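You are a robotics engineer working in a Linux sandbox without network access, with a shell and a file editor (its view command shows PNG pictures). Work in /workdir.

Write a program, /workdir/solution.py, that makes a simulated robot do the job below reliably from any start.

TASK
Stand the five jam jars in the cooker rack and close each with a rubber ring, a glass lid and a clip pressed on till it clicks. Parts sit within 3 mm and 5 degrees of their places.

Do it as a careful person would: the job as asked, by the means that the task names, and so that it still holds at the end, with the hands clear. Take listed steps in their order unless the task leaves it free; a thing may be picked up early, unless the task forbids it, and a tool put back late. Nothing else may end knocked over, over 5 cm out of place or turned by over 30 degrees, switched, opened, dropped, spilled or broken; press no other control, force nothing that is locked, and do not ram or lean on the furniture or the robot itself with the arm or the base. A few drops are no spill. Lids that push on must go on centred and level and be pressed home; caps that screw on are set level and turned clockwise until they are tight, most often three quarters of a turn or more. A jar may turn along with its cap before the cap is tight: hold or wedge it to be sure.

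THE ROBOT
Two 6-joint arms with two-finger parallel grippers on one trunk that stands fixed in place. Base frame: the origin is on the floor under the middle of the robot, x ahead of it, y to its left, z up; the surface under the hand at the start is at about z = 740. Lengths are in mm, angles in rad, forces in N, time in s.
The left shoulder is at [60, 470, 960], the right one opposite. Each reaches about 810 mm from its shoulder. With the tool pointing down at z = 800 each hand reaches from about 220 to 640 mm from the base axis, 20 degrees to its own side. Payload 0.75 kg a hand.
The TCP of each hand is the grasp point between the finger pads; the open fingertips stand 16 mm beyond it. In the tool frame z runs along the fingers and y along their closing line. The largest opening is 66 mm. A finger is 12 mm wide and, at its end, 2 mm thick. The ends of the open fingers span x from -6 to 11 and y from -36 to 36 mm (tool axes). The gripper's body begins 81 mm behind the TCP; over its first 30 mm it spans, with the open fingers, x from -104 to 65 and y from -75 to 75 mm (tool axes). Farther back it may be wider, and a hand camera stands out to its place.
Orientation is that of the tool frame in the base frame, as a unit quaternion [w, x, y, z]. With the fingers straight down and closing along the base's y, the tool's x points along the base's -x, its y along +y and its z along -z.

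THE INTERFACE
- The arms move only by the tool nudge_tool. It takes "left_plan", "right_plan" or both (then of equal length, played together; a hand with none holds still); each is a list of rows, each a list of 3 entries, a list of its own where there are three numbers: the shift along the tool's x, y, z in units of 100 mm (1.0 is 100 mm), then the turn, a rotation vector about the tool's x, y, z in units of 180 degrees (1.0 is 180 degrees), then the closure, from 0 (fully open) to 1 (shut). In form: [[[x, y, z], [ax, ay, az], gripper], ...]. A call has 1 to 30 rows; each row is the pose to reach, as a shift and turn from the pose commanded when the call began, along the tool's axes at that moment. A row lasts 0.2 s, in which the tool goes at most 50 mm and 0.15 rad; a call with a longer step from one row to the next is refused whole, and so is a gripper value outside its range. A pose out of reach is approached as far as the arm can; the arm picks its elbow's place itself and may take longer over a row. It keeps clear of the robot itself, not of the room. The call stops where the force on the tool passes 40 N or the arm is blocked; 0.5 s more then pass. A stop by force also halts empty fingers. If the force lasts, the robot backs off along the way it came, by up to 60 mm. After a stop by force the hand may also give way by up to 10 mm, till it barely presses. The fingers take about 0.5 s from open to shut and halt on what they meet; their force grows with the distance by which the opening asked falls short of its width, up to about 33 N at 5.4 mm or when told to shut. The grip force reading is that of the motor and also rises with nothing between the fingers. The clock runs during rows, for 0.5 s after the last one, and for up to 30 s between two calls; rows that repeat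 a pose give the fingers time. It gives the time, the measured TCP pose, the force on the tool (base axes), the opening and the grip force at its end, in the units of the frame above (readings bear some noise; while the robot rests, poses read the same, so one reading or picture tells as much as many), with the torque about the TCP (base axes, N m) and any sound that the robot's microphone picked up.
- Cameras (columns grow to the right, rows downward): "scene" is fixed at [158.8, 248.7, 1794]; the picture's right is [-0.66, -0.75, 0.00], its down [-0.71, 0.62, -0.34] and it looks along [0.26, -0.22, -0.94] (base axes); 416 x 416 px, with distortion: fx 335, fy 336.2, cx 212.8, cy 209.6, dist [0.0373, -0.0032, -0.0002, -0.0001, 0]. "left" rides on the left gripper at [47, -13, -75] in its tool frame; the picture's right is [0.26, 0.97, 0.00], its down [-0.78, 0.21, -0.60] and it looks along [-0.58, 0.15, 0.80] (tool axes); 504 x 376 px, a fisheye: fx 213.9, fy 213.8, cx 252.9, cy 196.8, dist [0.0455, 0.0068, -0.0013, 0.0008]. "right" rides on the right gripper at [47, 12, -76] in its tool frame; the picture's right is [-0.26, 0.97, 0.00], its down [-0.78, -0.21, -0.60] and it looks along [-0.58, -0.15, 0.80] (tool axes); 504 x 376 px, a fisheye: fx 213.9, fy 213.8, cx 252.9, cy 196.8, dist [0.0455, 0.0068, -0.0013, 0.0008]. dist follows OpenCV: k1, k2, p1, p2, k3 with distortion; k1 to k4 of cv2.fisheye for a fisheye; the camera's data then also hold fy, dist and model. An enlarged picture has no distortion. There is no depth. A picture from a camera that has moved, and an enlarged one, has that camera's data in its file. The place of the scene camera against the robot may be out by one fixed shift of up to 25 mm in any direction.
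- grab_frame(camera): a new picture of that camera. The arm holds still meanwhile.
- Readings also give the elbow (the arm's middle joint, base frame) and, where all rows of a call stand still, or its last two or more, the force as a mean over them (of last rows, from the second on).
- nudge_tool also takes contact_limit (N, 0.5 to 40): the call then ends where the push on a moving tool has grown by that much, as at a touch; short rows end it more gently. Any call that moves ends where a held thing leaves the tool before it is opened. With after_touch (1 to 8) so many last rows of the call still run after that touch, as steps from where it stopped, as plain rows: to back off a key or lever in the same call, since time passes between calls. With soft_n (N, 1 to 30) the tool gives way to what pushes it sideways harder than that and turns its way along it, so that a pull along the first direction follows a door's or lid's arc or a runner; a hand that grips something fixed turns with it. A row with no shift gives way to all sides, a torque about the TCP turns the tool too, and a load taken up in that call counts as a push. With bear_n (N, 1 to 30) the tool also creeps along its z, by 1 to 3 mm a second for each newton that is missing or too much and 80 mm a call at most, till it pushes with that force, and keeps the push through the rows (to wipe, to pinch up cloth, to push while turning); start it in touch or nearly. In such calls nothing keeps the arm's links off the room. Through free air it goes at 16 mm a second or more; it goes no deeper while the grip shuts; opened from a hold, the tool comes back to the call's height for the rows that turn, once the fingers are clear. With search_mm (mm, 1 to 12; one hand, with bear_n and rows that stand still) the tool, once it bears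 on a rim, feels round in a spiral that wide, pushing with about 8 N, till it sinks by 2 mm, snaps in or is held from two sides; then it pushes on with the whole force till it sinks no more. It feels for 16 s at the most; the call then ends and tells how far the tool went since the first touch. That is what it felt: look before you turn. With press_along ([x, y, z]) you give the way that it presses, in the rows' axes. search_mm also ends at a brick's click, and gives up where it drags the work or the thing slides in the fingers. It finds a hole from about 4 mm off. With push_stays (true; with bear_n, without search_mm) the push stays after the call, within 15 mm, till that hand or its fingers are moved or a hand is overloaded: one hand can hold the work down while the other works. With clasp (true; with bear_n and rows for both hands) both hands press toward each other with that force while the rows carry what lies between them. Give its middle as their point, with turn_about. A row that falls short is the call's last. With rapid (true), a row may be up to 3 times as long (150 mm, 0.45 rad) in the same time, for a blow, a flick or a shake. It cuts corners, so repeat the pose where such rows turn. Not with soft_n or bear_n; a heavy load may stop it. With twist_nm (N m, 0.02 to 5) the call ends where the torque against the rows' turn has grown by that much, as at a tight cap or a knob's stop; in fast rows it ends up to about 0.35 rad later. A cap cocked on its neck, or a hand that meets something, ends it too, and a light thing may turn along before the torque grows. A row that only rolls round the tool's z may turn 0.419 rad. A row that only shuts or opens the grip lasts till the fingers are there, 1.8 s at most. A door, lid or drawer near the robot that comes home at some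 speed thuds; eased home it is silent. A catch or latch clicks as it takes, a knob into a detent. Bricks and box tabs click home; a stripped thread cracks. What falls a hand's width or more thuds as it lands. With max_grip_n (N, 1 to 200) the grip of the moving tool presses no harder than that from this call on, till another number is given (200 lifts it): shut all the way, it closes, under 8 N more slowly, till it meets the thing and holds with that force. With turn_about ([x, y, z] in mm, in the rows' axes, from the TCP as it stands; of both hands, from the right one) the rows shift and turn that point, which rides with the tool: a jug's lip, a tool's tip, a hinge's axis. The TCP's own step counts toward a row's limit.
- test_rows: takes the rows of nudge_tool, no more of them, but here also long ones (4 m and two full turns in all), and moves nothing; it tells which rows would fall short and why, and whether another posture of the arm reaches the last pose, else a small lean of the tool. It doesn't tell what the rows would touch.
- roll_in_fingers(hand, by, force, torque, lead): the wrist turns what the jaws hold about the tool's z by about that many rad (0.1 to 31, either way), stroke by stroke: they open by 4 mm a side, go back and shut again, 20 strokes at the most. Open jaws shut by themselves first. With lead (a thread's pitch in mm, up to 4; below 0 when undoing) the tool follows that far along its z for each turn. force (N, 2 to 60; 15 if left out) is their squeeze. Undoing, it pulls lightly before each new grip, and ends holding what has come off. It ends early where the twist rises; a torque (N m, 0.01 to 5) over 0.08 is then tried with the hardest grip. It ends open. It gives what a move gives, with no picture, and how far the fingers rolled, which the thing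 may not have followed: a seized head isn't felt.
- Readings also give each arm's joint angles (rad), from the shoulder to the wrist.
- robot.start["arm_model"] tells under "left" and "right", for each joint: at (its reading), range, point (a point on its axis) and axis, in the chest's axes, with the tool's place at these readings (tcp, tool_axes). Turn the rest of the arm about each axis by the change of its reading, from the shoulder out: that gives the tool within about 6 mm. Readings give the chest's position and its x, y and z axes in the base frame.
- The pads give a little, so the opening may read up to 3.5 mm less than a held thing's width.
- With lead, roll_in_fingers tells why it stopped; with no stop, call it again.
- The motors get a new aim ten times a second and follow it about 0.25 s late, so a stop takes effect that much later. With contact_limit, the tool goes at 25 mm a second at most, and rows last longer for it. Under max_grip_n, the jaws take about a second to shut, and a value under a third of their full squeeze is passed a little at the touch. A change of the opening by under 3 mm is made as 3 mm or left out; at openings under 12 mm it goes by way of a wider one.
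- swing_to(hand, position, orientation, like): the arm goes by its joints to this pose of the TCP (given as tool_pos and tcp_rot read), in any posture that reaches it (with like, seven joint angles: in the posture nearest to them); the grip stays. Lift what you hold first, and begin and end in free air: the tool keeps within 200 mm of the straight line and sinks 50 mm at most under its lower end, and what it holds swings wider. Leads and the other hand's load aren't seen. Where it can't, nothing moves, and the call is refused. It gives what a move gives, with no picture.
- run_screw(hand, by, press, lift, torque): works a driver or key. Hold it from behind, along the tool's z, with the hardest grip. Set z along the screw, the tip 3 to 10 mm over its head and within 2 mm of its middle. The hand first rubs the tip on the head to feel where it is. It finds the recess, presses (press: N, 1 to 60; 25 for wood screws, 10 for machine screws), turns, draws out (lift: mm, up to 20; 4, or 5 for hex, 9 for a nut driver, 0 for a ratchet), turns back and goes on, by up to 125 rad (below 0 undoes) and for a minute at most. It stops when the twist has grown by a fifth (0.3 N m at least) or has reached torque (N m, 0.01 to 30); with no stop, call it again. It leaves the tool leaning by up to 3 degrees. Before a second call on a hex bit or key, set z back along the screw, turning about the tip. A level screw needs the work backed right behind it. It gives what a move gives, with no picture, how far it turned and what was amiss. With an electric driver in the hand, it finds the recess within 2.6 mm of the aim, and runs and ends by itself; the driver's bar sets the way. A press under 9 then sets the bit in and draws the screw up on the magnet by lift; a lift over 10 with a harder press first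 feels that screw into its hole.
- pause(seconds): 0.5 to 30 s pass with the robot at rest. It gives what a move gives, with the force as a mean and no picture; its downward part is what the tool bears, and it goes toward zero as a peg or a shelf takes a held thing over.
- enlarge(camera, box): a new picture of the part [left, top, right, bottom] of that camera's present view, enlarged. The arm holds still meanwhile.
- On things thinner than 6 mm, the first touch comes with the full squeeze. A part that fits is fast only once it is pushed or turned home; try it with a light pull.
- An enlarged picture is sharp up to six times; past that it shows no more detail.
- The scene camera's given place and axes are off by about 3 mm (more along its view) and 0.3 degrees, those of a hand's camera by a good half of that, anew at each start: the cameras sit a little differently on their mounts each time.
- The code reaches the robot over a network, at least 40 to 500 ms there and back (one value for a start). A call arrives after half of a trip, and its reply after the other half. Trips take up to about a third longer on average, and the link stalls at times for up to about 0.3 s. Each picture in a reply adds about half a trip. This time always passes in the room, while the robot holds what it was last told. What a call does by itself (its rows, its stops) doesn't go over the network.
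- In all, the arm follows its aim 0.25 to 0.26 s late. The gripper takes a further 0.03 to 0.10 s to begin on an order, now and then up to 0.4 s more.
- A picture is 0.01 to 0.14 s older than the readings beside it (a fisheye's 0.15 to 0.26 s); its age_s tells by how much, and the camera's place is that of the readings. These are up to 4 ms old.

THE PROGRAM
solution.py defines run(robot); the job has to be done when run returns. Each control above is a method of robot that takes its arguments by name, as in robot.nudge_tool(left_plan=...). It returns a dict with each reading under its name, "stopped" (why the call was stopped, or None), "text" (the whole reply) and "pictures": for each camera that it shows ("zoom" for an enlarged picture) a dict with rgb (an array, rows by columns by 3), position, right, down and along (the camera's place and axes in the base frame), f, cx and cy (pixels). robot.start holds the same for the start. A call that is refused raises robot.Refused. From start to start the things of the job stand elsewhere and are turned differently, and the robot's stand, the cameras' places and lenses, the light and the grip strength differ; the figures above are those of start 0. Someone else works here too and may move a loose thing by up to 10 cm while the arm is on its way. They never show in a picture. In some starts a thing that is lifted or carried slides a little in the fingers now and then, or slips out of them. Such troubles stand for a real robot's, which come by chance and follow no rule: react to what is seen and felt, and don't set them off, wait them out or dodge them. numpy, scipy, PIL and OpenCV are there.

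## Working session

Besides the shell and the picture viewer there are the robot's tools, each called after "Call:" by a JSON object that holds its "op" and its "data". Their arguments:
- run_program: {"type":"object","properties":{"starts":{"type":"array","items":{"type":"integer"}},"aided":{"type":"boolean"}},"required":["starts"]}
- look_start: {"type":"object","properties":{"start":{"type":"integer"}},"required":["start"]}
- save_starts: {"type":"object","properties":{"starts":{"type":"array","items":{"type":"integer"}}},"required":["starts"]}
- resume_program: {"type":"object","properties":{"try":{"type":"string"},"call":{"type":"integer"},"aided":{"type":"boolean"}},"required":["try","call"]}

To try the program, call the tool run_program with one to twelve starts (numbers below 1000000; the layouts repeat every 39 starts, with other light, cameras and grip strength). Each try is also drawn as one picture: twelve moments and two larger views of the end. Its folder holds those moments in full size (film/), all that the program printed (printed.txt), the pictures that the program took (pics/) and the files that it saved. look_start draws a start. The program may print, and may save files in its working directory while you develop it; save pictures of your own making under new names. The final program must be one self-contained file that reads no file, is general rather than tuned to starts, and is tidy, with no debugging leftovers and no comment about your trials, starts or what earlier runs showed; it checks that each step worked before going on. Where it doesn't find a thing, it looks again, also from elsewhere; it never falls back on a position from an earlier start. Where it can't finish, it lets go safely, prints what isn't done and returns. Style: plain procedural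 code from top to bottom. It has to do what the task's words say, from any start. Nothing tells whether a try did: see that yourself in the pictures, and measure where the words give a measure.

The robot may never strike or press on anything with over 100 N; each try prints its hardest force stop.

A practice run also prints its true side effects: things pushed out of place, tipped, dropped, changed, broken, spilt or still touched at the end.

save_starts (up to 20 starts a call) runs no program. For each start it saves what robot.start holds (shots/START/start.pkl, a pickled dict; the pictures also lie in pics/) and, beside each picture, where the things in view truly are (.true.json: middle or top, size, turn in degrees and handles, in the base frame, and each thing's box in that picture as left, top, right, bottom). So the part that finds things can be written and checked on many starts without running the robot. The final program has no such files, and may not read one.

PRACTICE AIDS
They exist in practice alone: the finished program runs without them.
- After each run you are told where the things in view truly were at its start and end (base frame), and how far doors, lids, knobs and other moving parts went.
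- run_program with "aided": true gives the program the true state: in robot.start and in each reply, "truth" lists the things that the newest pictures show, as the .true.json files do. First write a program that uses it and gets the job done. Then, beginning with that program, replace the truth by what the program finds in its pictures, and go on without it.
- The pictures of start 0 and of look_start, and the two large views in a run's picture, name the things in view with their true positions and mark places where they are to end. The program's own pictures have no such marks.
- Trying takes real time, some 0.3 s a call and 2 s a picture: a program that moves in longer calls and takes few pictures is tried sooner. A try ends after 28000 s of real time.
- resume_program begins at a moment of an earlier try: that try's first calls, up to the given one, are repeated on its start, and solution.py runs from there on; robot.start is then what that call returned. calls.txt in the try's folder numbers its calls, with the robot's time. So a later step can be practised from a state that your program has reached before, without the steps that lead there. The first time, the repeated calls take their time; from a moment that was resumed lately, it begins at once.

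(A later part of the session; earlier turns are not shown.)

```bash
cd /workdir && cat src/a_core.py src/b_rack.py
```

```text
"""Stand five jam jars in the cooker rack and close each with a ring, a lid and a clip."""
import cv2
import numpy as np
from scipy.optimize import least_squares
from scipy.spatial.transform import Rotation

# ---------------------------------------------------------------- geometry (mm, rad)

TABLE = 740.0
UP = np.array([0.0, 0.0, 1.0])
LEVEL = 0 * UP, np.eye(3)
SIDE = {"left": -1.0, "right": 1.0}
UPPER_ARM = np.array([60.0, 0.0, 300.0])
FOREARM = 300.0
HAND = 199.75
JOINT_LOW = np.array([-2.9, -1.7, 0.45, -2.0, -1.7, -2.95])
JOINT_HIGH = np.array([2.9, 1.22, 2.95, 2.0, 2.12, 2.95])
TRUNK_EDGE = np.array([168.0, 831.0])
HAND_BALLS = np.array([[0, -33, -3, 27], [0, 33, -3, 27], [0, -21, -76, 62], [0, 21, -76, 62], [-45, 0, -105, 66.0]])
USUAL_LAG = np.array([[0, -22, -9, 0, 0, 0], [5.5, 13, 5, 3, 2, 4]]).T * 1e-3


def turn(vector):
    return cv2.Rodrigues(np.asarray(vector, float))[0]


def turn_vector(matrix):
    return Rotation.from_matrix(matrix).as_rotvec()


def rot_y(angle):
    c, s = np.cos(angle), np.sin(angle)
    return np.array([[c, 0 * c, -s], [0 * c, 1 + 0 * c, 0 * c], [s, 0 * c, c]]).T


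def rot_z(angle):
    c, s = np.cos(angle), np.sin(angle)
    return np.array([[c, s, 0 * c], [-s, c, 0 * c], [0 * c, 0 * c, 1 + 0 * c]]).T


def undone(axes):
    return np.swapaxes(axes, -1, -2)


def wrap(angle):
    return (angle + np.pi) % (2 * np.pi) - np.pi


def heading(vector):
    return np.arctan2(vector[..., 1], vector[..., 0])


def flat(angle):
    return np.array([np.cos(angle), np.sin(angle), 0.0])


def at_height(point, z):
    return np.array([point[0], point[1], z], float)


def apart(a, b):
    return np.hypot(a[..., 0] - b[..., 0], a[..., 1] - b[..., 1])


def aim(azimuth, lean):
    """Tool axes with the fingers down, leaning by lean toward azimuth and closing level."""
    return rot_z(azimuth) @ rot_y(np.pi - lean)


def placed(pose, points):
    return pose[0] + np.asarray(points, float) @ pose[1].T


def composed(a, b):
    """Pose b, given in the frame of pose a. A pose is a place and a matrix of axes, or arrays of them."""
    return a[0] + (a[1] @ b[0][..., None])[..., 0], a[1] @ b[1]


def inverted(pose):
    return -pose[1].T @ pose[0], pose[1].T


def raised(pose, height):
    return pose[0] + height * UP, pose[1]


def moved(pose, change):
    """A pose after a shift and a turn along its own axes."""
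    return composed(pose, (change[:3], turn(change[3:])))


def blend(a, b, part):
    return a[0] + (b[0] - a[0]) * part, turn(turn_vector(b[1] @ a[1].T) * part) @ a[1]


def circle(centre, radius, count=24):
    angles = (np.arange(count) + 0.5) * 2 * np.pi / count
    return np.asarray(centre, float) + radius * np.stack([np.cos(angles), np.sin(angles), 0 * angles], 1)


# ---------------------------------------------------------------- arm model

def shoulder(hand):
    return np.array([60.0, -470.0 * SIDE[hand], 960.0])


def chain(hand, q, faults=None):
    """Frames before each joint and at the tool; faults holds a small shift and turn for each."""
    s = SIDE[hand]
    turns = [rot_z(s * q[0]), rot_y(q[1]), rot_y(q[2]), rot_z(s * q[3]), rot_y(q[4]), rot_z(s * q[5]), np.eye(3)]
    links = [0 * UP, UPPER_ARM, FOREARM * UP, 0 * UP, 0 * UP, HAND * UP, 0 * UP]
    place, axes, frames = shoulder(hand), np.eye(3), []
    for k in range(7):
        if faults is not None:
            place, axes = place + axes @ faults[k, :3], axes @ turn(faults[k, 3:])
        frames.append((place, axes))
        axes = axes @ turns[k]
        place = place + axes @ links[k]
    return frames


def tool_at(hand, q, faults=None):
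    return chain(hand, q, faults)[-1]


def joints_for(hand, pose, like=None):
    """Joint angles for a pose as the motors read it, with the wrist turned as in like; out of reach, the arm is straight."""
    s, upper, bend = SIDE[hand], np.linalg.norm(UPPER_ARM), np.arctan2(UPPER_ARM[0], UPPER_ARM[2])
    wrist = pose[0] - HAND * pose[1][..., 2] - shoulder(hand)
    elbow = np.arccos(np.clip(((wrist ** 2).sum(-1) - upper ** 2 - FOREARM ** 2) / (2 * upper * FOREARM), -1, 1))
    lift = np.arctan2(apart(wrist, 0 * UP), wrist[..., 2]) - np.arctan2(FOREARM * np.sin(elbow), upper + FOREARM * np.cos(elbow))
    m = np.moveaxis(undone(rot_z(heading(wrist)) @ rot_y(lift + elbow)) @ pose[1], (-2, -1), (0, 1))
    roll = 0.0 if like is None else s * like[3]
    sign = np.where(m[0, 2] * np.cos(roll) + m[1, 2] * np.sin(roll) > (-0.3 * abs(m[1, 2]) if like is None else 0), 1.0, -1.0)
    return np.array([s * heading(wrist), lift - bend, elbow + bend, s * np.arctan2(sign * m[1, 2], sign * m[0, 2]),
                     sign * np.arccos(np.clip(m[2, 2], -1, 1)), s * np.arctan2(sign * m[2, 1], -sign * m[2, 0])])


def finger_points(gap):
    """Points along the edges of one finger and then the other, in the tool frame."""
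    return np.array([(x, s * y, 16 - back) for s in (-1, 1) for back in (0, 12, 28, 46, 66)
                     for x in (-1.35 - 0.36 * back, 9 + 0.1 * back) for y in (gap / 2, gap / 2 + 2 + min(0.55 * back, 30))])


ARM = {}
HEARD = []
FAULT_SPREAD = np.array([[40, 40, 8, .006, .006, .08],
                         [1.5, 1.5, 1.5, .005, .025, .005],
                         [1.5, 1.5, 1.5, .005, .025, .005],
                         [2, 2, 1.5, .008, .008, .06],
                         [2, 2, 1.5, .005, .06, .005],
                         [1.5, 1.5, 1.5, .005, .005, .06],
                         [2, 2, 2, .004, .004, .004]])


def true_pose(hand):
    arm = ARM[hand]
    return tool_at(hand, arm["q"], arm["faults"])


def joints_to_reach(hand, pose, like=None, rounds=5):
    """What the joints must read for the tool to be truly at this pose."""
    q = joints_for(hand, pose, like)
    for _ in range(rounds):
        plain, real = tool_at(hand, q), tool_at(hand, q, ARM[hand]["faults"])
        q = joints_for(hand, (pose[0] + plain[0] - real[0], pose[1] @ undone(real[1]) @ plain[1]), like)
    return q


def joint_margin(hand, q):
    """How far the joints are from their limits, the wrist from being straight, and the hand from the robot's trunk."""
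    place, axes = tool_at(hand, q)
    balls = place[..., None, :] + HAND_BALLS[:, :3] @ undone(axes)
    from_trunk = (np.linalg.norm(np.maximum(balls[..., ::2] - TRUNK_EDGE, 0), axis=-1) - HAND_BALLS[:, 3]).min(-1)
    return np.min([np.minimum(q.T - JOINT_LOW, JOINT_HIGH - q.T).min(-1), abs(q[4]) - 0.22, (from_trunk - 8) / 150], 0)


def fit_faults(hand):
    """Fit the arm's faults to all poses at which its camera was truly located."""
    arm = ARM[hand]
    faults = arm["faults"].copy()
    for _ in range(5):
        rows, misses = [np.diag(1 / FAULT_SPREAD.ravel())], [-(faults / FAULT_SPREAD).ravel()]
        for q, seen in arm["located"]:
            frames = chain(hand, q, faults)
            place, axes = frames[-1]
            slope = np.hstack([np.block([[a, np.cross(a.T, place - p).T], [0 * a, a]]) for p, a in frames])
            weight = np.array([2.5, 2.5, 2.5, 500, 500, 500])
            miss = np.r_[seen[0] - place, turn_vector(seen[1] @ axes.T)] * weight
            trust = 1.0 if arm["rough"] else min(1.0, (4.0 / (np.linalg.norm(miss) + 1e-9)) ** 0.5)
            rows.append(trust * slope * weight[:, None])
            misses.append(trust * miss)
        faults += np.linalg.lstsq(np.vstack(rows), np.hstack(misses), rcond=None)[0].reshape(7, 6)
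        arm["rough"] = False
    arm["faults"] = faults


# ---------------------------------------------------------------- motion

def take_readings(reply):
    for hand in SIDE:
        w, x, y, z = reply[hand + "_tcp_rot"]
        read = np.array(reply[hand + "_tool_pos"], float), Rotation.from_quat([x, y, z, w]).as_matrix()
        ARM[hand].update(read=read, q=joints_for(hand, read, np.delete(reply[hand + "_joint angles"], 2)), gap=reply[hand + "_finger_gap"],
                         force=np.array(reply.get(hand + "_mean force", reply[hand + "_force"])))
    HEARD.extend(line for line in reply.get("text", "").splitlines() if line.startswith("heard"))
    return reply


def set_up_arms(robot):
    for hand in SIDE:
        ARM[hand] = dict(faults=np.zeros((7, 6)), located=[], views=[], rough=True, closure=0.0, parked=False, load=np.zeros((0, 3)),
                         lag=USUAL_LAG.copy(), doubt=np.array([np.eye(2) * 0.003 ** 2] * 6))
    take_readings(robot.start)
    for hand, arm in ARM.items():
        view = as_view(robot.start["pictures"][hand])
        place, axes = arm["sent"] = arm["read"]
        arm["lens"] = view
        arm["mount"] = axes.T @ (view["place"] - place), axes.T @ view["axes"]


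def lag_scale(hand, q):
    """The shoulder sags and rubs the more, the farther out the wrist is."""
    return np.array([1, max(apart(chain(hand, q)[4][0], shoulder(hand)), 220) / 520, 1, 1, 1, 1])


def lag_for(hand, q, way):
    """How far each joint's command must lead it; way runs from -1 (back) over 0 (at rest) to 1."""
    sag, rub = ARM[hand]["lag"].T
    return (sag + way * rub) * lag_scale(hand, q)


def learn_lag(hand, aimed, way):
    """Filter each driven joint's sag and friction from how far short of its command it came to rest."""
    arm = ARM[hand]
    seen = (aimed - arm["q"]) / lag_scale(hand, arm["q"])
    for j in np.flatnonzero(abs(way) == 1):
        slope, doubt = np.array([1, way[j]]), arm["doubt"][j]
        gain = doubt @ slope / (slope @ doubt @ slope + 0.0012 ** 2)
        arm["lag"][j] += gain * np.clip(seen[j] - slope @ arm["lag"][j], -0.015, 0.015)
        doubt -= np.outer(gain, slope @ doubt)
    arm["lag"] = np.clip(arm["lag"], USUAL_LAG - [0.022, 0.006], USUAL_LAG + [0.022, 0.006])


def send(robot, hand, poses, closures=None):
    """Play commanded poses, cut into rows that the robot accepts."""
    arm = ARM[hand]
    closures = closures or [arm["closure"]] * len(poses)
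    steps, before = [], arm["sent"]
    for pose, closure in zip(poses, closures):
        count = 1 + int(max(np.linalg.norm(pose[0] - before[0]) / 48, np.linalg.norm(turn_vector(pose[1] @ before[1].T)) / 0.14))
        steps += [(blend(before, pose, (k + 1) / count), closure) for k in range(count)]
        before = pose
    for first in range(0, len(steps), 30):
        place, axes = arm["sent"]
        part = steps[first:first + 30]
        rows = [[(axes.T @ (p - place) / 100).tolist(), (turn_vector(axes.T @ a) / np.pi).tolist(), float(c)] for (p, a), c in part]
        reply = take_readings(robot.nudge_tool(**{hand + "_plan": rows}))
        arm["sent"], arm["closure"] = part[-1]
        if "commanded pose is now the measured" in reply["text"]:
            arm["sent"] = arm["read"]
        if reply["stopped"]:
            break
    return reply


def follow(robot, hand, goals, step=35.0, touching=False):
    """Go through true poses on straight lines, leading each joint by its sag and friction."""
    arm = ARM[hand]
    before, first, poses = arm["read"], arm["q"], []
    q = first
    for goal in goals:
        goal = tool_at(hand, joints_to_reach(hand, goal, q))
        count = 1 + int(max(np.linalg.norm(goal[0] - before[0]) / step, np.linalg.norm(turn_vector(goal[1] @ before[1].T)) / 0.11))
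        for k in range(count):
            q, q_before = joints_for(hand, blend(before, goal, (k + 1) / count), q), q
            way = np.clip((q - q_before) * count / 0.0015, -1, 1)
            aimed = q + lag_for(hand, q, way)
            poses.append(tool_at(hand, aimed))
        before = goal
    waist_at_rest = tool_at(hand, q + lag_for(hand, q, way * [0, 1, 1, 1, 1, 1]))
    reply = send(robot, hand, poses + [poses[-1], waist_at_rest])
    arm["doubt"] += np.diag([1, 0.05]) * (0.0004 + min(0.003, 0.015 * abs(q - first).max())) ** 2
    if not (reply["stopped"] or touching or "out of reach" in reply["text"]) and abs(arm["q"][4]) > 0.2 and arm["q"][2] > 0.42:
        learn_lag(hand, aimed, way)
    return not reply["stopped"]


def by_wrist(hand, goal, point):
    """The goal, tilted a little about a point of the tool so that the wrist need only rise or sink."""
    target, lever = goal[0] + goal[1] @ point, goal[1] @ (point + HAND * UP)
    place, axes = true_pose(hand)
    wanted = target - place + HAND * axes[:, 2]
    wanted[2] = -np.sqrt(max(lever @ lever - wanted[:2] @ wanted[:2], 1))
    tilt = np.cross(lever, wanted) / (lever @ lever)
    axes = turn(tilt * min(1, 0.02 / (np.linalg.norm(tilt) + 1e-9))) @ goal[1]
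    return target - axes @ point, axes


def lower(robot, hand, goal, entry, point):
    """Come straight down to a pose, with a point of the tool in line from entry mm above it; False if held up or out of line."""
    def miss():
        return placed(true_pose(hand), point) - placed(goal, point)

    free = follow(robot, hand, [raised(goal, entry + 20)], 8)
    for height in entry + np.array([10, 1, 0, -1, -2]):
        if not free or (height <= entry and (apart(miss(), 0 * UP) < 0.9 or miss()[2] < entry - 1.5)):
            break
        free = follow(robot, hand, [by_wrist(hand, raised(goal, min(height, miss()[2] - 0.7)), point)], 4)
    free = free and apart(miss(), 0 * UP) < 3.5
    for height in np.linspace(entry, 0, 2 + int(entry // 13))[1:]:
        free = free and follow(robot, hand, [by_wrist(hand, raised(goal, height), point)], 4, touching=True) and miss()[2] < height + 5
    return free


def set_gap(robot, hand, gap):
    """Ask the fingers for this opening and wait for them."""
    closure = float(np.clip(1 - gap / 66.0, 0, 1))
    return send(robot, hand, [ARM[hand]["sent"]] * 3, [closure] * 3)


def swing(robot, hand, q):
    """Move the arm by its joints, through free air."""
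    arm = ARM[hand]
    q = q + lag_for(hand, q, np.sign(q - arm["q"]))
    place, axes = tool_at(hand, q)
    x, y, z, w = Rotation.from_matrix(axes).as_quat().tolist()
    try:
        reply = take_readings(robot.swing_to(hand=hand, position=place.tolist(), orientation=[w, x, y, z], like=np.insert(q, 2, 0).tolist()))
    except robot.Refused:
        say("SWING REFUSED", q)  #dev
        reply = send(robot, hand, [tool_at(hand, between) for between in np.linspace(arm["q"], q, 12)])
    arm["sent"] = arm["read"] if reply["stopped"] else (place, axes)
    arm["doubt"] += np.diag([1, 0.05]) * 0.003 ** 2
    arm["parked"] = False
    return not reply["stopped"] and not send(robot, hand, [arm["sent"]])["stopped"]


# ---------------------------------------------------------------- cameras

def as_view(picture):
    return dict(picture, place=np.array(picture["position"], float),
                axes=turn(turn_vector(np.array([picture["right"], picture["down"], picture["along"]], float).T)))


def project(view, points):
    d = (np.asarray(points, float) - view["place"]) @ view["axes"]
    k = view.get("dist")
    if view.get("model") == "fisheye":
        radius = np.hypot(d[..., 0], d[..., 1]) + 1e-9
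        angle = np.arctan2(radius, d[..., 2])
        gain = angle * np.polyval([k[3], k[2], k[1], k[0], 1], angle ** 2) / radius
    else:
        gain = 1 / np.maximum(d[..., 2], 1e-3)
        if k is not None:
            gain = gain * np.polyval([k[1], k[0], 1], np.minimum((d[..., 0] ** 2 + d[..., 1] ** 2) * gain ** 2, 2))
    return np.stack([view["cx"] + view["f"] * gain * d[..., 0], view["cy"] + view.get("fy", view["f"]) * gain * d[..., 1]], -1)


def seen_from(view, hand, pose):
    """The same picture with its camera put where it is when the tool has this pose."""
    place, axes = ARM[hand]["mount"]
    return dict(view, place=pose[0] + pose[1] @ place, axes=pose[1] @ axes)


def tool_of(view, hand):
    place, axes = ARM[hand]["mount"]
    tool_axes = view["axes"] @ axes.T
    return view["place"] - tool_axes @ place, tool_axes


def look(robot, hand, points, margin=8):
    """An enlarged picture of these points from the hand's camera, at its true place."""
    pixels = project(seen_from(ARM[hand]["lens"], hand, true_pose(hand)), points)
    low = np.clip(pixels.min(0) - margin, [45, 0], [420, 330])
    high = np.clip(pixels.max(0) + margin, low + 30, [460, 375])
    view = as_view(robot.enlarge(camera=hand, box=[int(v) for v in (*low, *high)])["pictures"]["zoom"])
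    arm = ARM[hand]
    q = joints_for(hand, (arm["read"][0], view["axes"] @ arm["mount"][1].T), arm["q"])
    hidden = np.zeros(view["rgb"].shape[:2], np.float32)
    for finger in finger_points(arm["gap"]).reshape(2, -1, 3):
        cv2.fillConvexPoly(hidden, cv2.convexHull(project(seen_from(view, hand, LEVEL), finger).clip(-9999, 9999).astype(np.int32)), 1)
    return dict(seen_from(view, hand, tool_at(hand, q, arm["faults"])), hand=hand, q=q, fingers=hidden)


def sample(image, pixels):
    grid = pixels.reshape(-1, pixels.shape[-2], 2).astype(np.float32)
    values = cv2.remap(image, grid[..., 0], grid[..., 1], cv2.INTER_LINEAR, borderMode=cv2.BORDER_CONSTANT, borderValue=[np.nan] * 4)
    return values.reshape(pixels.shape[:-1] + image.shape[2:])


def plan_grid(centre, half, grain):
    steps = np.arange(-half, half + grain / 2, grain)
    x, y = np.meshgrid(steps, steps, indexing="ij")
    return np.stack([x, y, 0 * x], -1) + centre


def brightness(view, blur=0.7):
    return cv2.GaussianBlur(view["rgb"].astype(np.float32).mean(2), (0, 0), blur)


def log_colours(view, blur=0.8):
    return np.log(cv2.GaussianBlur(view["rgb"].astype(np.float32), (0, 0), blur) + 20)


def is_table(colours):
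    return colours[..., 0] - colours[..., 1] < -0.17


def is_rubber(colours):
    """Orange, and more so the darker it is, since wood looks orange in the shade."""
    return (1.16 * colours[..., 0] - colours[..., 1] > 1.26) & (colours[..., 1] - colours[..., 2] > 0.18)


def shifted(view, change):
    return dict(view, place=view["place"] + change[:3], axes=turn(change[3:]) @ view["axes"])


def outline_pixels(view, points, along, outward):
    """Pixels of outline points, and the unit normals there that point outward."""
    pixels = project(view, points)
    step = project(view, points + 0.1 * along) - pixels
    normals = np.stack([step[:, 1], -step[:, 0]], 1)
    normals /= np.linalg.norm(normals, axis=1)[:, None] + 1e-12
    side = ((project(view, points + 0.1 * outward) - pixels) * normals).sum(1)
    return pixels, normals * np.where(side > 0, 1, -1)[:, None]


def find_edges(image, pixels, normals, reach, least, ridge=False):
    """Along each normal, where the image falls most steeply, or where it has a thin bright line."""
    offsets = np.arange(-reach - 2, reach + 2.01, 0.5)
    values = sample(image, pixels[:, None] + normals[:, None] * offsets[None, :, None])
    if ridge:
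        strength = values[:, 4:-4] - np.maximum(values[:, :-8], values[:, 8:])
    else:
        strength = values[:, 2:-6] - values[:, 6:-2]
    strength, offsets = np.nan_to_num(strength), offsets[4:-4]
    best = np.argmax(strength * (1 - 0.4 * (offsets / reach) ** 2), 1)
    inner = np.clip(best, 1, len(offsets) - 2)
    a, b, c = (strength[np.arange(len(pixels)), inner + k] for k in (-1, 0, 1))
    offset = offsets[inner] + 0.5 * np.clip(0.5 * (a - c) / np.minimum(a - 2 * b + c, -1e-6), -1, 1)
    return pixels + normals * offset[:, None], (best == inner) & (b > least)


def round_outline(centre, radius, count, sign=1):
    outward = circle(0 * UP, 1, count)
    return centre + radius * outward, np.cross(UP, outward), sign * outward


def joined(outlines):
    return [np.vstack(part) for part in zip(*outlines)]


# ---------------------------------------------------------------- the rack as a landmark

PLATE = TABLE + 8.0
PLATE_RADIUS = 112.85
SOCKET_TOP = PLATE + 16.0
SOCKETS = np.array([76 * flat(np.pi / 2 + k * 2 * np.pi / 5) for k in range(5)])
HOLES = np.vstack([SOCKETS * 16 / 76, SOCKETS * 34 / 76, -SOCKETS * 34 / 76])
HANDLES = np.array([119 * flat(np.radians(angle)) for angle in (-6.5, -173.5)])
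RACK = {}


def on_rack(points):
    return RACK["centre"] + np.asarray(points, float) @ rot_z(RACK["yaw"]).T


def match_holes(view, near, within, yaws):
    """Match the rack's holes near a point; gives their model points, where they seem to be, and the rack's yaw."""
    grid = plan_grid(near, within, 0.7)
    plan = cv2.GaussianBlur(np.nan_to_num(sample(view["rgb"].astype(np.float32).min(2), project(view, grid))), (0, 0), 1.5)
    around = np.min([np.roll(plan, np.round(8 * flat(a)[:2]).astype(int), (0, 1)) for a in np.arange(8) * np.pi / 4], 0)
    depth = np.clip(around - plan, 0, None)
    peaks = np.argwhere((depth == cv2.dilate(depth, np.ones((11, 11)))) & (depth > 12))
    peaks = peaks[np.argsort(-depth[tuple(peaks.T)])[:25]]
    if len(peaks) < 7:
        return None
    spots = grid[tuple(peaks.T)]
    best = 0.0, None, None
    for yaw in yaws:
        for size in (0.9, 0.95, 1, 1.05, 1.1):
            pattern = size * HOLES @ rot_z(yaw).T
            tries = pattern[None, None] + (spots[:, None] - pattern[None, :5])[:, :, None]
            gaps = np.linalg.norm(tries.reshape(-1, 15, 1, 3) - spots, axis=3)
            scores = np.exp(-gaps.min(2) ** 2 / 18).sum(1)
            if scores.max() > best[0]:
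                best = scores.max(), gaps[scores.argmax()], yaw
    found = best[1].min(1) < 6
    if found.sum() < 9:
        return None
    return HOLES[found], spots[best[1].argmin(1)[found]], best[2]


def locate_on_rack(view, spread, reaches):
    """Shift the view's camera till the plate's edge and holes fit; also gives how many points of each fit."""
    image = brightness(view)
    points, along, outward = joined([round_outline(RACK["centre"], PLATE_RADIUS, 120)]
                                    + [round_outline(hole, 2.8, 8, -1) for hole in on_rack(HOLES)])
    change, scale = np.zeros(6), np.r_[[spread] * 3, [spread / 200] * 3]
    for reach in reaches:
        pixels, normals = outline_pixels(shifted(view, change), points, along, outward)
        edges, good = find_edges(image, pixels, normals, reach, 12)
        edges[120:], good[120:] = find_edges(image, pixels[120:], normals[120:], min(reach, 4), 12)

        def misses(change):
            return ((project(shifted(view, change), points) - edges) * normals).sum(1)

        change = least_squares(lambda c: np.r_[misses(c)[good], 0.3 * c / scale], change, loss="cauchy",
                               f_scale=max(0.3, reach / 8), x_scale=scale).x
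    fits = good & (abs(misses(change)) < 0.7)
    return shifted(view, change), fits[:120].sum(), fits[120:].sum()


def locate_afresh(view):
    """The true place of a camera that sees the empty rack and may be centimetres off."""
    match = match_holes(view, RACK["centre"], 110, RACK["yaw"] + np.radians([-12, -8, -4, 0, 4, 8, 12]))
    if match is None:
        return None
    change = least_squares(lambda c: np.r_[(project(shifted(view, c), on_rack(match[0])) - project(view, match[1])).ravel(), c[:3] / 8, c[3:] / 0.06],
                           np.zeros(6), loss="soft_l1", x_scale=[1, 1, 1, .01, .01, .01]).x
    view, on_edge, on_holes = locate_on_rack(shifted(view, change), 30, (14, 7, 3, 2))
    return view if on_edge > 55 and on_holes > 70 else None


def pose_looking_at(hand, point, azimuth, lean, distance, high=0.42, roll=0.0):
    """A tool pose whose camera has the point this far away, high above the picture's middle."""
    axes = aim(azimuth, lean) @ rot_z(roll)
    place, camera_axes = ARM[hand]["mount"]
    ray = axes @ camera_axes @ [0, -np.sin(high), np.cos(high)]
    return point - distance * ray - axes @ place, axes


def vantage(hand, point, distance, swivel=0.0, lean=0.15, high=0.42, roll=0.0):
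    """The most upright pose in easy reach from which the hand's camera sees the point, or None."""
    azimuth = heading(point - shoulder(hand)) + swivel
    for lean in np.r_[np.arange(lean, 1.0, 0.09), np.arange(lean, -0.3, -0.09)]:
        pose = pose_looking_at(hand, point, azimuth, lean, distance, high, roll)
        if joint_margin(hand, joints_to_reach(hand, pose)) > 0.05:
            return pose
    return None


def find_rack(robot):
    """Look over the table's middle till the rack's pattern of holes shows."""
    for hand, x, y in (("left", 480, 0), ("right", 480, 0), ("left", 480, 180), ("right", 480, -180), ("left", 360, 0), ("right", 600, 0)):
        spot = np.array([x, y, PLATE])
        swing(robot, hand, joints_to_reach(hand, vantage(hand, spot, 340, lean=0.3)))
        match = match_holes(look(robot, hand, circle(spot, 190)), spot, 200, np.radians(np.arange(-126, -54, 4)))
        if match is not None:
            RACK.update(centre=(match[1] - match[0] @ rot_z(match[2]).T).mean(0), yaw=match[2])
            return hand
        park(robot, hand)
    return None


def measure_fingers(robot, hand):
    """See where the open fingertips truly are against the camera, and put the TCP there."""
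    arm = ARM[hand]
    outlines = [line_outline(np.array([[9, s * 32.85, 16], [-1.35, s * 32.85, 16], [-10.9, s * 35.6, -10]]), 0.8) for s in (-1, 1)]
    view = look(robot, hand, placed(true_pose(hand), joined(outlines)[0]), 20)
    view = dict(seen_from(view, hand, LEVEL), fingers=0 * view["fingers"])
    (shift, _), found = fit_outline(view, joined(outlines), (-arm["faults"][6, :3], np.eye(3)), [3, 3, 4, 0, 0, 0])
    if found > 0.6:
        arm["mount"] = arm["mount"][0] - shift, arm["mount"][1]
        arm["located"] = [(q, (placed(seen, shift), seen[1])) for q, seen in arm["located"]]
        arm["faults"][6, :3] += shift
    return found > 0.6


def calibrate(robot, hand):
    """Look at the rack from many postures, and learn how the arm differs from its readings."""
    arm = ARM[hand]
    for swivel, lean, distance, roll in ((0, 10, 300, 0), (0, 35, 270, 0), (35, 30, 300, 0), (60, 25, 290, 0), (20, 15, 260, 60),
                                         (0, 40, 350, 0), (-35, 30, 300, 0), (-60, 25, 290, 0), (-20, 15, 260, -60), (0, 25, 240, 0)):
        pose = vantage(hand, RACK["centre"], distance, np.radians(swivel), np.radians(lean), roll=np.radians(roll))
        if pose is None or pose[0][2] < TABLE + 125:
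            continue
        swing(robot, hand, joints_to_reach(hand, pose))
        view = locate_afresh(look(robot, hand, circle(RACK["centre"], 115), 25 if arm["rough"] else 8))
        if view is not None:
            arm["located"].append((view["q"], tool_of(view, hand)))
            arm["views"].append(view)
            fit_faults(hand)
    return len(arm["located"]) >= 4


def find_handles(views):
    """Turn the rack's frame by fifths till its handles' posts stand out from what is on both sides of them."""
    fifths = np.arange(5) * 2 * np.pi / 5
    posts = np.array([(114 + 0.3 * z) * flat(heading(handle) + side) + z * UP for handle in HANDLES for side in (-0.1, 0.1) for z in range(8, 28, 3)])
    posts, score = on_rack(posts @ undone(rot_z(fifths))), 0
    for view in views:
        side = 4.5 * np.cross(posts - view["place"], UP) / apart(posts, view["place"])[..., None]
        left, post, right = (sample(log_colours(view), project(view, posts + k * side)) for k in (-1, 0, 1))
        standing_out = np.linalg.norm(post - left, axis=2) + np.linalg.norm(post - right, axis=2) - 2 * np.linalg.norm(left - right, axis=2)
        score += np.clip(np.nan_to_num(standing_out), 0, 0.4).mean(1)
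    RACK["yaw"] += fifths[score.argmax()]
```

```bash
cd /workdir && cat src/c_parts.py src/d_world.py
```

```text
# ---------------------------------------------------------------- the parts and how they look

HEIGHT = {"jar": 66.0, "ring": 2.0, "lid": 11.0, "clip": 14.0}
FLANGE = 60.0
CIRCLES = {"socket": [(27.0, 16), (28.2, 16)],
           "jar": [(22.2, 49), (28, 60), (17.4, 66), (19, 66), (20.4, 60), (28, 54.5)],
           "ring": [(28, 2), (21.2, 2)],
           "lid": [(27.9, 10), (21.4, 5), (26.8, 11), (27.9, 0)]}
TAB_LINE = np.array([[27.1, 7, 2], [34.5, 5.5, 2], [36, 4, 2], [36, -4, 2], [34.5, -5.5, 2], [27.1, -7, 2]])
# A clip lying on its edge: x runs from the shoulders toward the arch, y from leg to leg.
CLIP_HALF = np.array([[-26.3, 31.6], [-21.75, 27.8], [-18.3, 29.4], [0, 29.4], [0, 21.8], [12.5, 9.0]])
CLIP_LINE = np.vstack([CLIP_HALF, CLIP_HALF[::-1] * [1, -1]])


def line_outline(corners, spacing):
    points, along = [], []
    for a, b in zip(corners[:-1], corners[1:]):
        length = np.linalg.norm(b - a)
        count = max(1, int(length / spacing))
        points += [a + (b - a) * (k + 1) / (count + 1) for k in range(count)]
        along += [(b - a) / length] * count
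    return np.array(points), np.array(along)


def outline_of(kind, count=72):
    """Points on a part's edges, in its own frame, and the edges' directions there."""
    if kind == "clip":
        return line_outline(np.c_[CLIP_LINE, [HEIGHT["clip"]] * len(CLIP_LINE)], 1.2)
    return joined([round_outline(height * UP, radius, count)[:2] for radius, height in CIRCLES[kind]])


def solid_outline(kind, eye):
    """As outline_of, but with a ring's tab, and with all the edges of a clip's strip that face an eye at this place."""
    points, along = outline_of(kind, 240 if kind == "ring" else 72)
    if kind == "ring":
        return joined([(points[points[:, 0] < 27], along[points[:, 0] < 27]), line_outline(TAB_LINE, 0.6)])
    if kind != "clip":
        return points, along
    across, middle = np.cross(along, UP), points - 7 * UP
    edges = [line_outline(np.array([[x, y, 0], [x, y, 14]]), 2.0) for x, y in CLIP_LINE]
    for side, level in ((-1, -1), (-1, 1), (1, -1), (1, 1)):
        shown = (side * ((eye - middle) * across).sum(1) > 0) | (level * (eye[2] - 7) > 0)
        edges.append(((middle + 0.4 * side * across + 7 * level * UP)[shown], along[shown]))
    return joined(edges)


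def fit_outline(view, outline, pose, spread, thin=False):
    """The pose, within about spread of the given one, at which the outline lies best on the picture's edges.

    With thin, the outline is a thin bright line. Also gives the share of the outline that was found.
    """
    image, spread = log_colours(view), np.asarray(spread, float)
    image[view["fingers"] > 0] = np.nan
    in_sight = sample(view["fingers"], project(view, placed(pose, outline[0]))[None])[0] != 1
    points, along = (part[in_sight] for part in outline)
    if len(points) < 15:
        return pose, 0.0
    trials = np.random.default_rng(1).uniform(-1, 1, (2500, 6))
    trials[0] = 0
    total, rows = np.zeros(6), np.arange(len(points))[:, None]
    for scale in (1, 0.6, 0.35, 0.2, 0.1, 0.05, 0.025):
        pixels, normals = outline_pixels(view, placed(pose, points), along @ pose[1].T, 0 * along)
        slope = np.stack([((project(view, placed(moved(pose, 0.01 * move), points)) - pixels) * normals).sum(1) * 100
                          for move in np.diag(spread * scale)], 1)
        shifts = slope @ trials.T
        reach = int(min(abs(shifts).max(), 150)) + 8
        values = sample(image, pixels[:, None] + normals[:, None] * np.arange(-reach, reach + 0.1, 0.5)[None, :, None])
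        if thin:
            side = int(round(1.6 * view["f"] / np.linalg.norm(pose[0] - view["place"]) + 2))
            grey = values.mean(2)
            strength = np.clip(grey - np.maximum(np.roll(grey, side, 1), np.roll(grey, -side, 1)), 0, None)
        else:
            strength = np.linalg.norm(np.roll(values, 2, 1) - np.roll(values, -2, 1), axis=2) / 1.7
        strength = np.nan_to_num(strength / (strength + 0.08)).astype(np.float32)
        smooth = cv2.GaussianBlur(strength, (0, 0), sigmaX=max(0.7, shifts.std() / 4), sigmaY=1e-3)
        scores = smooth[rows, np.clip(np.round(2 * (shifts + reach)).astype(int), 0, 4 * reach)].mean(0)
        scores -= 0.004 * ((total + trials * scale) ** 2 * (spread > 0)).sum(1)
        best = trials[np.argsort(-scores)[:5]].mean(0) * scale
        pose, total = moved(pose, best * spread), total + best
    return pose, float((strength[:, 2 * reach - 1:2 * reach + 2].max(1) > 0.4).mean())


def fit_part(view, kind, pose, spread):
    return fit_outline(view, solid_outline(kind, (view["place"] - pose[0]) @ pose[1]), pose, spread)


def edge_directions(plan):
    """For each cell, how clearly an edge runs there and which way, as a vector at twice its normal's angle."""
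    gx, gy = (np.nan_to_num(cv2.Sobel(plan, cv2.CV_32F, k, 1 - k) / 8).reshape(plan.shape[:2] + (-1,)) for k in (0, 1))
    xx, yy, xy = (cv2.GaussianBlur(g.mean(2), (0, 0), 0.8) for g in (gx * gx, gy * gy, gx * gy))
    return np.stack([xx - yy, 2 * xy]) / (xx + yy + 0.035 ** 2)


def outline_match(directions, points, along, grain):
    """How well the edges agree with the outline, for each place of its origin."""
    middle = int(44 / grain)
    kernels = np.zeros((2, 2 * middle + 1, 2 * middle + 1), np.float32)
    cells = tuple(np.round(points[:, :2].T / grain).astype(int) + middle)
    np.add.at(kernels[0], cells, along[:, 1] ** 2 - along[:, 0] ** 2)
    np.add.at(kernels[1], cells, -2 * along[:, 0] * along[:, 1])
    return sum(cv2.filter2D(d, -1, k, borderType=cv2.BORDER_CONSTANT) for d, k in zip(directions, kernels)) / len(points)


def tints(view, points):
    """Redness, greenness against blue, and brightness at these points, as logarithms."""
    r, g, b = np.nan_to_num(sample(log_colours(view), project(view, points)[None])[0]).T
    return r - g, g - b, (r + g + b) / 3


def has_colour(view, kind, pose):
    """Whether jam is red, rubber orange and a lid pale green where this part would be."""
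    if kind == "jar":
        red, green, _ = tints(view, placed(pose, np.vstack([circle(49 * UP, r) for r in (10, 15, 20)])))
        return np.mean((red > 0.3) & (green < 0.15)) > 0.3
    if kind == "ring":
        return is_rubber(sample(log_colours(view), project(view, placed(pose, circle(2 * UP, 24.6)))[None])).mean() > 0.6
    if kind == "lid":
        red, green, light = tints(view, placed(pose, np.vstack([circle(10 * UP, r) for r in (8, 16, 23)])))
        around = tints(view, placed(pose, circle(5 * UP, 37)))[2]
        if pose[0][2] > PLATE + 30:
            return np.mean(red < 0.1) > 0.5
        return np.mean((red < 0) & (green > 0.01)) > 0.5 and np.median(light) > np.percentile(around, 30) + 0.3
    return True


def tab_turned(view, pose):
    """A ring's pose, turned so that its x axis points along the tab, or None if no tab shows."""
    outward = circle(0 * UP, 1, 180)
    ring, *beyond = sample(log_colours(view), project(view, placed(pose, [2 * UP + r * outward for r in (25, 30.5, 32, 33.5)])))
    unlike = np.mean(beyond, 0) - ring
    alike = np.nan_to_num(np.clip(1 - np.linalg.norm(unlike - 0.5 * unlike.mean(1, keepdims=True), axis=1) / 0.25, 0, 1))
    left, tab, right = (np.mean([np.roll(alike, k + side) for k in range(-3, 4)], 0) for side in (-11, 0, 11))
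    fit = tab - np.maximum(left, right)
    pose, quality = fit_outline(view, line_outline(TAB_LINE, 0.6), (pose[0], pose[1] @ rot_z(heading(outward[fit.argmax()]))), [0, 0, 0, 0, 0, 0.08])
    return pose if quality > 0.5 and fit.max() > 0.2 else None


def spot(view, kind, near, within, most=4):
    """Parts of a kind that rest at about near's height within this distance: (quality, pose), the best first."""
    grain, found = 1.3, []
    grid = plan_grid(near, within + 36, grain)
    pixel_size = np.linalg.norm(near - view["place"]) / view["f"]
    points, along = outline_of(kind)
    if kind == "clip":
        grey = log_colours(view, 0.6).mean(2)
        ridges = cv2.morphologyEx(grey, cv2.MORPH_TOPHAT, np.ones((int(1.2 / pixel_size) * 2 + 3,) * 2))
        plan = sample(cv2.GaussianBlur(ridges, (0, 0), 0.7 / pixel_size), project(view, grid + HEIGHT[kind] * UP))
        directions, yaws = edge_directions(plan), np.radians(np.arange(0, 360, 6))
        scores = np.array([outline_match(directions, points @ rot_z(yaw).T, along @ rot_z(yaw).T, grain) for yaw in yaws])
    else:
        image, yaws = log_colours(view, max(0.8, 0.5 / pixel_size)), [0.0]
        scores = np.mean([outline_match(edge_directions(sample(image, project(view, grid + points[k, 2] * UP))),
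                                        points[k:k + 72], along[k:k + 72], grain) for k in (0, 72)], 0)[None]
    best = scores.max(0) * (np.linalg.norm(grid - near, axis=2) < within)
    peaks = np.argwhere((best == cv2.dilate(best, np.ones((13, 13)))) & (best > 0.22))
    for cell in map(tuple, peaks[np.argsort(-best[tuple(peaks.T)])][:3 * most]):
        pose = grid[cell], rot_z(yaws[scores[(slice(None),) + cell].argmax()])
        if len(found) < most and has_colour(view, kind, pose) and all(apart(pose[0], other[0]) > 30 for _, other in found):
            pose, quality = fit_outline(view, (points, along), pose, [2.5, 2.5, 0, 0, 0, 0.09 * (kind == "clip")], kind == "clip")
            if quality > 0.5:
                found.append((quality, pose))
    return sorted(found, key=lambda entry: -entry[0])


def orange_in(view, known):
    """Where a picture shows rubber that belongs to none of the known rings."""
    orange = np.float32(is_rubber(log_colours(view)))
    for pose in known:
        for line in [circle(UP, radius) for radius in (21, 25, 29)] + [TAB_LINE]:
            cv2.polylines(orange, [project(view, placed(pose, line)).clip(-9999, 9999).astype(np.int32)], True, 0,
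                          int(6 * view["f"] / np.linalg.norm(pose[0] - view["place"])) + 1)
    return cv2.GaussianBlur(orange, (0, 0), 1.0)


def ring_by_colour(views, near, within, known=()):
    """The rough pose of a ring that lies or leans any way about here, and how well it covers the rubber in the pictures."""
    masks, rng = [orange_in(view, known) for view in views], np.random.default_rng(2)

    def orange(points):
        return np.mean([np.nan_to_num(sample(mask, project(view, points))) for mask, view in zip(masks, views)], 0)

    def cover(tries, step):
        axes = undone(Rotation.from_rotvec(tries[:, 3:]).as_matrix())
        on, off = (orange(tries[:, None, :3] + np.vstack([circle(UP, 21.2 + s, 20), circle(UP, 28 - s, 21)]) @ axes) for s in (step, -step))
        return (on - off).mean(1) - 0.02 * np.maximum(apart(tries, near) - within, 0)

    points = near + rng.uniform(-1, 1, (600, 600, 3)) * [within + 25, within + 25, 50]
    points = points[(orange(points) > 0.6) & (points[..., 2] > TABLE - 5)]
    if len(points) < 10:
        return None, 0.0
    tilts = rot_z(rng.uniform(0, 2 * np.pi, 20000))[:, :, 0] * 1.5 * rng.uniform(0, 1, (20000, 1)) ** 1.5
    tries = np.c_[rng.choice(points, 20000) - Rotation.from_rotvec(tilts).apply(rng.choice(circle(UP, 24.6), 20000)), tilts]
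    for step in (3.4, 3.4, 3.4, 2.7, 2, 1.5, 1.2, 1, 0.8):
        best = tries[np.argsort(-cover(tries, step))[:60]]
        across = rng.normal(0, 0.5, (3000, 1)) * (rng.choice(best, 3000) - rng.choice(best, 3000))
        tries = np.vstack([best, np.repeat(best, 50, 0) + across + step * rng.normal(0, [0.3, 0.3, 0.5, 0.02, 0.02, 0], (3000, 6))])
    return (best[0, :3], turn(best[0, 3:])), cover(best[:1], 3)[0]


def locate_ring(views, near, known=()):
    """The pose of a ring within a finger's length of a pose, or None. A tilt looks much like its mirror image, so both are tried."""
    rough, cover = ring_by_colour(views, near[0], 25, known)
    if cover < 0.3:
        return None
    fits = []
    for view in views:
        ray = (view["place"] - rough[0]) / np.linalg.norm(view["place"] - rough[0])
        mirrored = 2 * (rough[1][:, 2] @ ray) * ray - rough[1][:, 2]
        for place, normal in ((rough[0], rough[1][:, 2]), (rough[0], mirrored), (rough[0], UP), (near[0], UP)):
            start = place, rot_z(heading(normal)) @ rot_y(np.arctan(apart(normal, 0 * UP) / normal[2]))
            pose = fit_outline(view, outline_of("ring"), start, [3, 3, 3] + [0.1 * (normal is not UP)] * 2 + [0])[0]
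            quality = np.mean([fit_outline(other, outline_of("ring"), pose, [1, 1, 1, 0, 0, 0])[1] for other in views])
            fits.append((quality + 0.05 * (normal is UP) + 0.1 * (pose[1][:, 2] @ near[1][:, 2] - 1), pose))
    quality, pose = max(fits, key=lambda fit: fit[0])
    note(views[0], "sight", "ring", pose, quality, (near[0], rot_z(heading(pose[1][:, 0])))); say("   cover", cover, "tilt", np.degrees(np.arccos(pose[1][2, 2])))  #dev
    if quality < 0.5:
        return None
    pose = pose[0], pose[1] @ rot_z(heading(near[1][:, 0] @ pose[1]))
    return next(filter(None, (tab_turned(view, pose) for view in views)), pose)


def locate(view, kind, near):
    """The pose of a part that lies about here, or None; it counts as level unless a tilt fits clearly better."""
    if kind == "ring":
        return locate_ring([view], near)
    starts = [(near[0], rot_z(heading(near[1][:, 0])))] + [pose for _, pose in spot(view, kind, near[0], 22, 1)]
    pose, quality = max((fit_part(view, kind, start, [2.5, 2.5, 2, 0, 0, 0.05 * (kind == "clip")]) for start in starts), key=lambda fit: fit[1])
    for start in (pose, near) if near[1][2, 2] < 0.999 else (pose,):
        tilted, better = fit_part(view, kind, start, [4, 4, 4, 0.2, 0.2, 0])
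        if better > quality + 0.1:
            pose, quality = tilted, better
    note(view, "sight", kind, pose, quality, (near[0], near[1] if kind == "clip" else np.eye(3)))  #dev
    if quality < (0.72 if kind == "clip" else 0.55) or not has_colour(view, kind, pose):
        return None
    return pose if kind == "clip" else (pose[0], pose[1] @ rot_z(heading(near[1][:, 0] @ pose[1])))


# ---------------------------------------------------------------- what lies where

KINDS = ("jar", "ring", "lid", "clip")
SEAT = {"socket": PLATE, "jar": PLATE, "ring": PLATE + FLANGE, "lid": PLATE + FLANGE + 2, "clip": PLATE + FLANGE + 13.4}
STACK_TOP = (SOCKET_TOP, PLATE + 66, PLATE + 66, PLATE + 73, PLATE + 76)
ARCH_TOP = PLATE + 87
RING_STAND = TABLE + 20.0
OVERHEAD = 895.0
CELL = 5.0
CELLS = plan_grid(np.array([550.0, 100.0, TABLE]), 800, CELL)
MAP = {"bare": np.zeros(CELLS.shape[:2], bool), "height": np.zeros(CELLS.shape[:2]), "room": np.zeros(CELLS.shape[:2]), "stands": []}
PARTS = []
STACKS = []


def cell_of(points):
    return tuple(np.moveaxis(np.clip(np.round((points - CELLS[0, 0])[..., :2] / CELL).astype(int), 0, len(CELLS) - 1), -1, 0))


def map_large_things():
    """Give a height to what hides much of the table: the rings' board is low, the card behind the rack rises steeply."""
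    solid = cv2.morphologyEx(np.uint8(~MAP["bare"]), cv2.MORPH_OPEN, cv2.getStructuringElement(cv2.MORPH_ELLIPSE, (15, 15)))
    labels, board = cv2.connectedComponents(solid)[1], np.zeros(solid.shape, bool)
    MAP["stands"] = [part["pose"][0] for part in PARTS if part["pose"][0][2] > TABLE + 10]
    for place in MAP["stands"]:
        board |= (solid > 0) & (labels == labels[cell_of(place)]) & (apart(CELLS, place) < 120)
    ahead = CELLS - RACK["centre"]
    card = (solid > 0) & ~board & (ahead[..., 0] > 125) & (abs(ahead[..., 1]) < 380)
    rise = np.minimum(3 * CELL * cv2.distanceTransform(solid, cv2.DIST_L2, 5), 260)
    MAP["height"] = np.maximum(cv2.dilate(card * (TABLE + rise), np.ones((5, 5))), board * (TABLE + 10))
    MAP["room"] = CELL * cv2.distanceTransform(1 - solid, cv2.DIST_L2, 5)


def middle_of(part):
    return placed(part["pose"], [-7.0 * (part["kind"] == "clip"), 0, 0])


def remember(kind, pose, quality, seated=False, misfits=0):
    """Note a part, how surely it was seen, whether it sits in its place, and how often it would not go on."""
    PARTS.append(dict(kind=kind, pose=pose, quality=quality, seated=seated, misfits=misfits))


def forget(part):
    PARTS[:] = [other for other in PARTS if other is not part]


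def parts_at(stack):
    return [part for part in PARTS if apart(part["pose"][0], stack["place"]) < 35]


def rack_cylinders(done):
    """Upright cylinders round the rack's handles and its stacks with so many parts each, as rows of x, y, radius and top."""
    rows = [(*place[:2], 15, PLATE + 35) for place in on_rack(HANDLES)]
    rows += [(*stack["place"][:2], 29.5, STACK_TOP[count]) for stack, count in zip(STACKS, done)]
    return rows + [(*stack["place"][:2], 18, ARCH_TOP) for stack, count in zip(STACKS, done) if count == len(KINDS)]


def obstacles(without=None):
    """Cylinders round all that stands on the rack and the table, without those at a given place."""
    rows = rack_cylinders([stack["done"] for stack in STACKS]) + [(*place[:2], 27, RING_STAND + 3) for place in MAP["stands"]]
    rows += [(*middle_of(part)[:2], 36 if part["kind"] == "clip" else 28, part["pose"][0][2] + HEIGHT[part["kind"]]) for part in PARTS]
    return np.array([row for row in np.array(rows) if without is None or apart(row, without) > 10])


def ground_under(points):
    return np.maximum(MAP["height"][cell_of(points)], np.where(apart(points, RACK["centre"]) < PLATE_RADIUS + 3, PLATE, TABLE))


def hand_points(gap):
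    """Points on the fingers and on the gripper's body, in the tool frame."""
    rail = [(x, y, -81) for x in (-25, 25) for y in np.linspace(-75, 75, 7)]
    camera = [(x, y, z) for x, z in ((45, -75), (65, -75), (65, -111), (55, -150)) for y in (-38, -13, 13, 38)]
    block = [(x, y, z) for x, z in ((-55, -81), (-80, -81), (-104, -81), (-104, -111), (-55, -150)) for y in (-30, 0, 30)]
    return np.vstack([finger_points(gap), rail, camera, block])


def clearance(poses, points, cylinders):
    """For each of many tool poses, the least distance of the tool's points from the things on the table."""
    world = poses[0][:, None] + points @ undone(poses[1])
    ground = ground_under(world)
    least = world[..., 2] - ground + 25 * ((ground < RING_STAND) & (world[..., 2] > ground - 3))
    for cylinder in cylinders[apart(cylinders[:, None], poses[0]).min(1) < 220]:
        least = np.minimum(least, np.maximum(apart(world, cylinder) - cylinder[2], world[..., 2] - cylinder[3]))
    return least.min(1)


def overhead(hand, pose):
    """The pose lifted over all that stands on the table, and drawn in a little where the arm is stretched."""
    rise = np.maximum(OVERHEAD - pose[0][..., 2:], 0)
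    outward = (pose[0] - HAND * pose[1][..., 2] - shoulder(hand)) * [1, 1, 0]
    reach = np.linalg.norm(outward, axis=-1, keepdims=True)
    return pose[0] + rise * (UP - np.clip((reach - 540) / 300, 0, 0.15) * outward / reach), pose[1]


def travel(robot, hand, goal, like=None):
    """Rise, swing over everything and come down to a pose; False if the move was stopped."""
    arm = ARM[hand]
    if true_pose(hand)[0][2] < OVERHEAD - 15 and not follow(robot, hand, [overhead(hand, true_pose(hand))], 20):
        return False
    end = joints_to_reach(hand, overhead(hand, goal), joints_to_reach(hand, goal) if like is None else like)
    points = np.vstack([hand_points(66), arm["load"]])
    for rise in np.arange(0, 0.65, 0.1):
        middle = (arm["q"] + end) / 2 + rise * np.array([0, -1, 0.5, 0, 0, 0])
        path = np.vstack([np.linspace(arm["q"], middle, 12), np.linspace(middle, end, 12)])
        room = clearance(tool_at(hand, path.T, arm["faults"]), points, obstacles())
        if room.min() > min(40, room[0] - 3, room[-1] - 3):
            break
    if (rise > 0 and not swing(robot, hand, middle)) or not swing(robot, hand, end):
        return False
    return goal[0][2] > OVERHEAD or follow(robot, hand, [goal], 20)


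def park(robot, hand):
    pose = np.array([260.0, -560.0 * SIDE[hand], 1010.0]), aim(-0.3 * SIDE[hand], 0.1)
    for _ in range(2):
        if not ARM[hand]["parked"]:
            ARM[hand]["parked"] = travel(robot, hand, pose) if STACKS else swing(robot, hand, joints_to_reach(hand, pose))
    return ARM[hand]["parked"]


def make_way_for(robot, hand):
    return park(robot, "left" if hand == "right" else "right")


def look_over(robot, centre, swivel=0.0, aside=0.0):
    """A picture of a patch of the table from high above, or from a little aside; None where neither hand gets one."""
    for hand in sorted(SIDE, key=lambda hand: apart(centre, shoulder(hand))):
        pose = vantage(hand, centre + aside, 330, swivel, lean=0.15 if centre[0] < 700 else 0.5, high=0.5)
        if pose is not None and pose[0][2] > OVERHEAD - 15 and make_way_for(robot, hand) and travel(robot, hand, pose):
            return look(robot, hand, circle(centre + 10 * UP, 145))
    return None


def note_parts(view, centre):
    """Add the loose parts that a picture shows; of two sightings at one place the better one counts."""
    for kind, height in (("jar", TABLE), ("lid", TABLE), ("clip", TABLE), ("ring", RING_STAND), ("ring", TABLE)):
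        for quality, pose in spot(view, kind, at_height(centre, height), 170, 6):
            if kind == "ring":
                pose = tab_turned(view, pose) or pose
            rivals = [other for other in PARTS if apart(middle_of(other), middle_of(dict(kind=kind, pose=pose))) < 45]
            if (quality > (0.7 if kind == "clip" else 0.6) and apart(pose[0], RACK["centre"]) > PLATE_RADIUS + 15
                    and all(quality > other["quality"] for other in rivals)):
                for rival in rivals:
                    forget(rival)
                remember(kind, pose, quality)


def note_stray_ring(robot, view, centre):
    """Where a picture shows a ring that is not known, look at it from two more sides and note how it lies."""
    known = [part["pose"] for part in PARTS if part["kind"] == "ring"]
    known += [(at_height(stack["place"], SEAT["ring"]), rot_z(stack["tab"])) for stack in STACKS if stack["done"] > 1]
    rough, cover = ring_by_colour([view], at_height(centre, TABLE + 45), 160, known)
    say("stray", cover, rough and rough[0])  #dev
    if cover > 0.3 and MAP["height"][cell_of(rough[0])] < TABLE + 60:
        views = [look_over(robot, at_height(rough[0], TABLE), aside=60 * flat(angle)) for angle in (1.2, -1.2)]
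        pose = locate_ring([*filter(None, views), view], (rough[0], np.eye(3)), known)
        if pose is not None:
            remember("ring", pose, 1.5)


def missing(kind):
    """How many parts of a kind are neither in the rack nor seen."""
    return sum(stack["done"] <= KINDS.index(kind) for stack in STACKS) - sum(part["kind"] == kind for part in PARTS)


def patches(shift=0.0):
    """Middles of overlapping patches that cover the table, in an order that keeps the way short."""
    return [np.array([x + shift, y + shift, TABLE]) for k, y in enumerate(range(630, -451, -180)) for x in (330, 520, 710)[::1 - k % 2 * 2]]


def survey(robot, centres, swivel=0.0, wanted=()):
    """Look over these patches, or only till no part of the wanted kinds is missing."""
    for centre in centres:
        if wanted and all(missing(kind) <= 0 for kind in wanted):
            break
        view = look_over(robot, centre, swivel)
        if view is not None:
            MAP["bare"] |= is_table(sample(log_colours(view, 1.5), project(view, CELLS))) & (apart(CELLS, centre) < 260)
            if "ring" in wanted and missing("ring") > 0:
                note_stray_ring(robot, view, centre)
            note_parts(view, centre)
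            if wanted:
                drop_false_parts()


def drop_false_parts():
    """Forget what lies on the card, and the weakest sightings where there are too many."""
    PARTS[:] = sorted((part for part in PARTS if part["quality"] > 1 or MAP["height"][cell_of(part["pose"][0])] < TABLE + 20), key=lambda part: part["quality"])
    for part in PARTS[:]:
        if missing(part["kind"]) < 0:
            forget(part)


def follow_rack(view):
    """Shift the rack and its stacks to where a picture from above shows its holes, if that is elsewhere."""
    match = match_holes(view, RACK["centre"], 150, RACK["yaw"] + np.radians(np.arange(-36, 36, 4)))
    if match is None:
        return
    holes, seen = match[0] - match[0].mean(0), match[1] - match[1].mean(0)
    yaw = np.arctan2(np.cross(holes, seen)[:, 2].sum(), (holes * seen).sum())
    centre = (match[1] - match[0] @ rot_z(yaw).T).mean(0)
    say("rack seen", centre - RACK["centre"], np.degrees(wrap(yaw - RACK["yaw"])))  #dev
    if apart(centre, RACK["centre"]) + 76 * abs(wrap(yaw - RACK["yaw"])) > 3:
        for stack in STACKS:
            stack.update(place=centre + rot_z(yaw - RACK["yaw"]) @ (stack["place"] - RACK["centre"]), tab=stack["tab"] + yaw - RACK["yaw"])
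        RACK.update(centre=centre, yaw=yaw)
```

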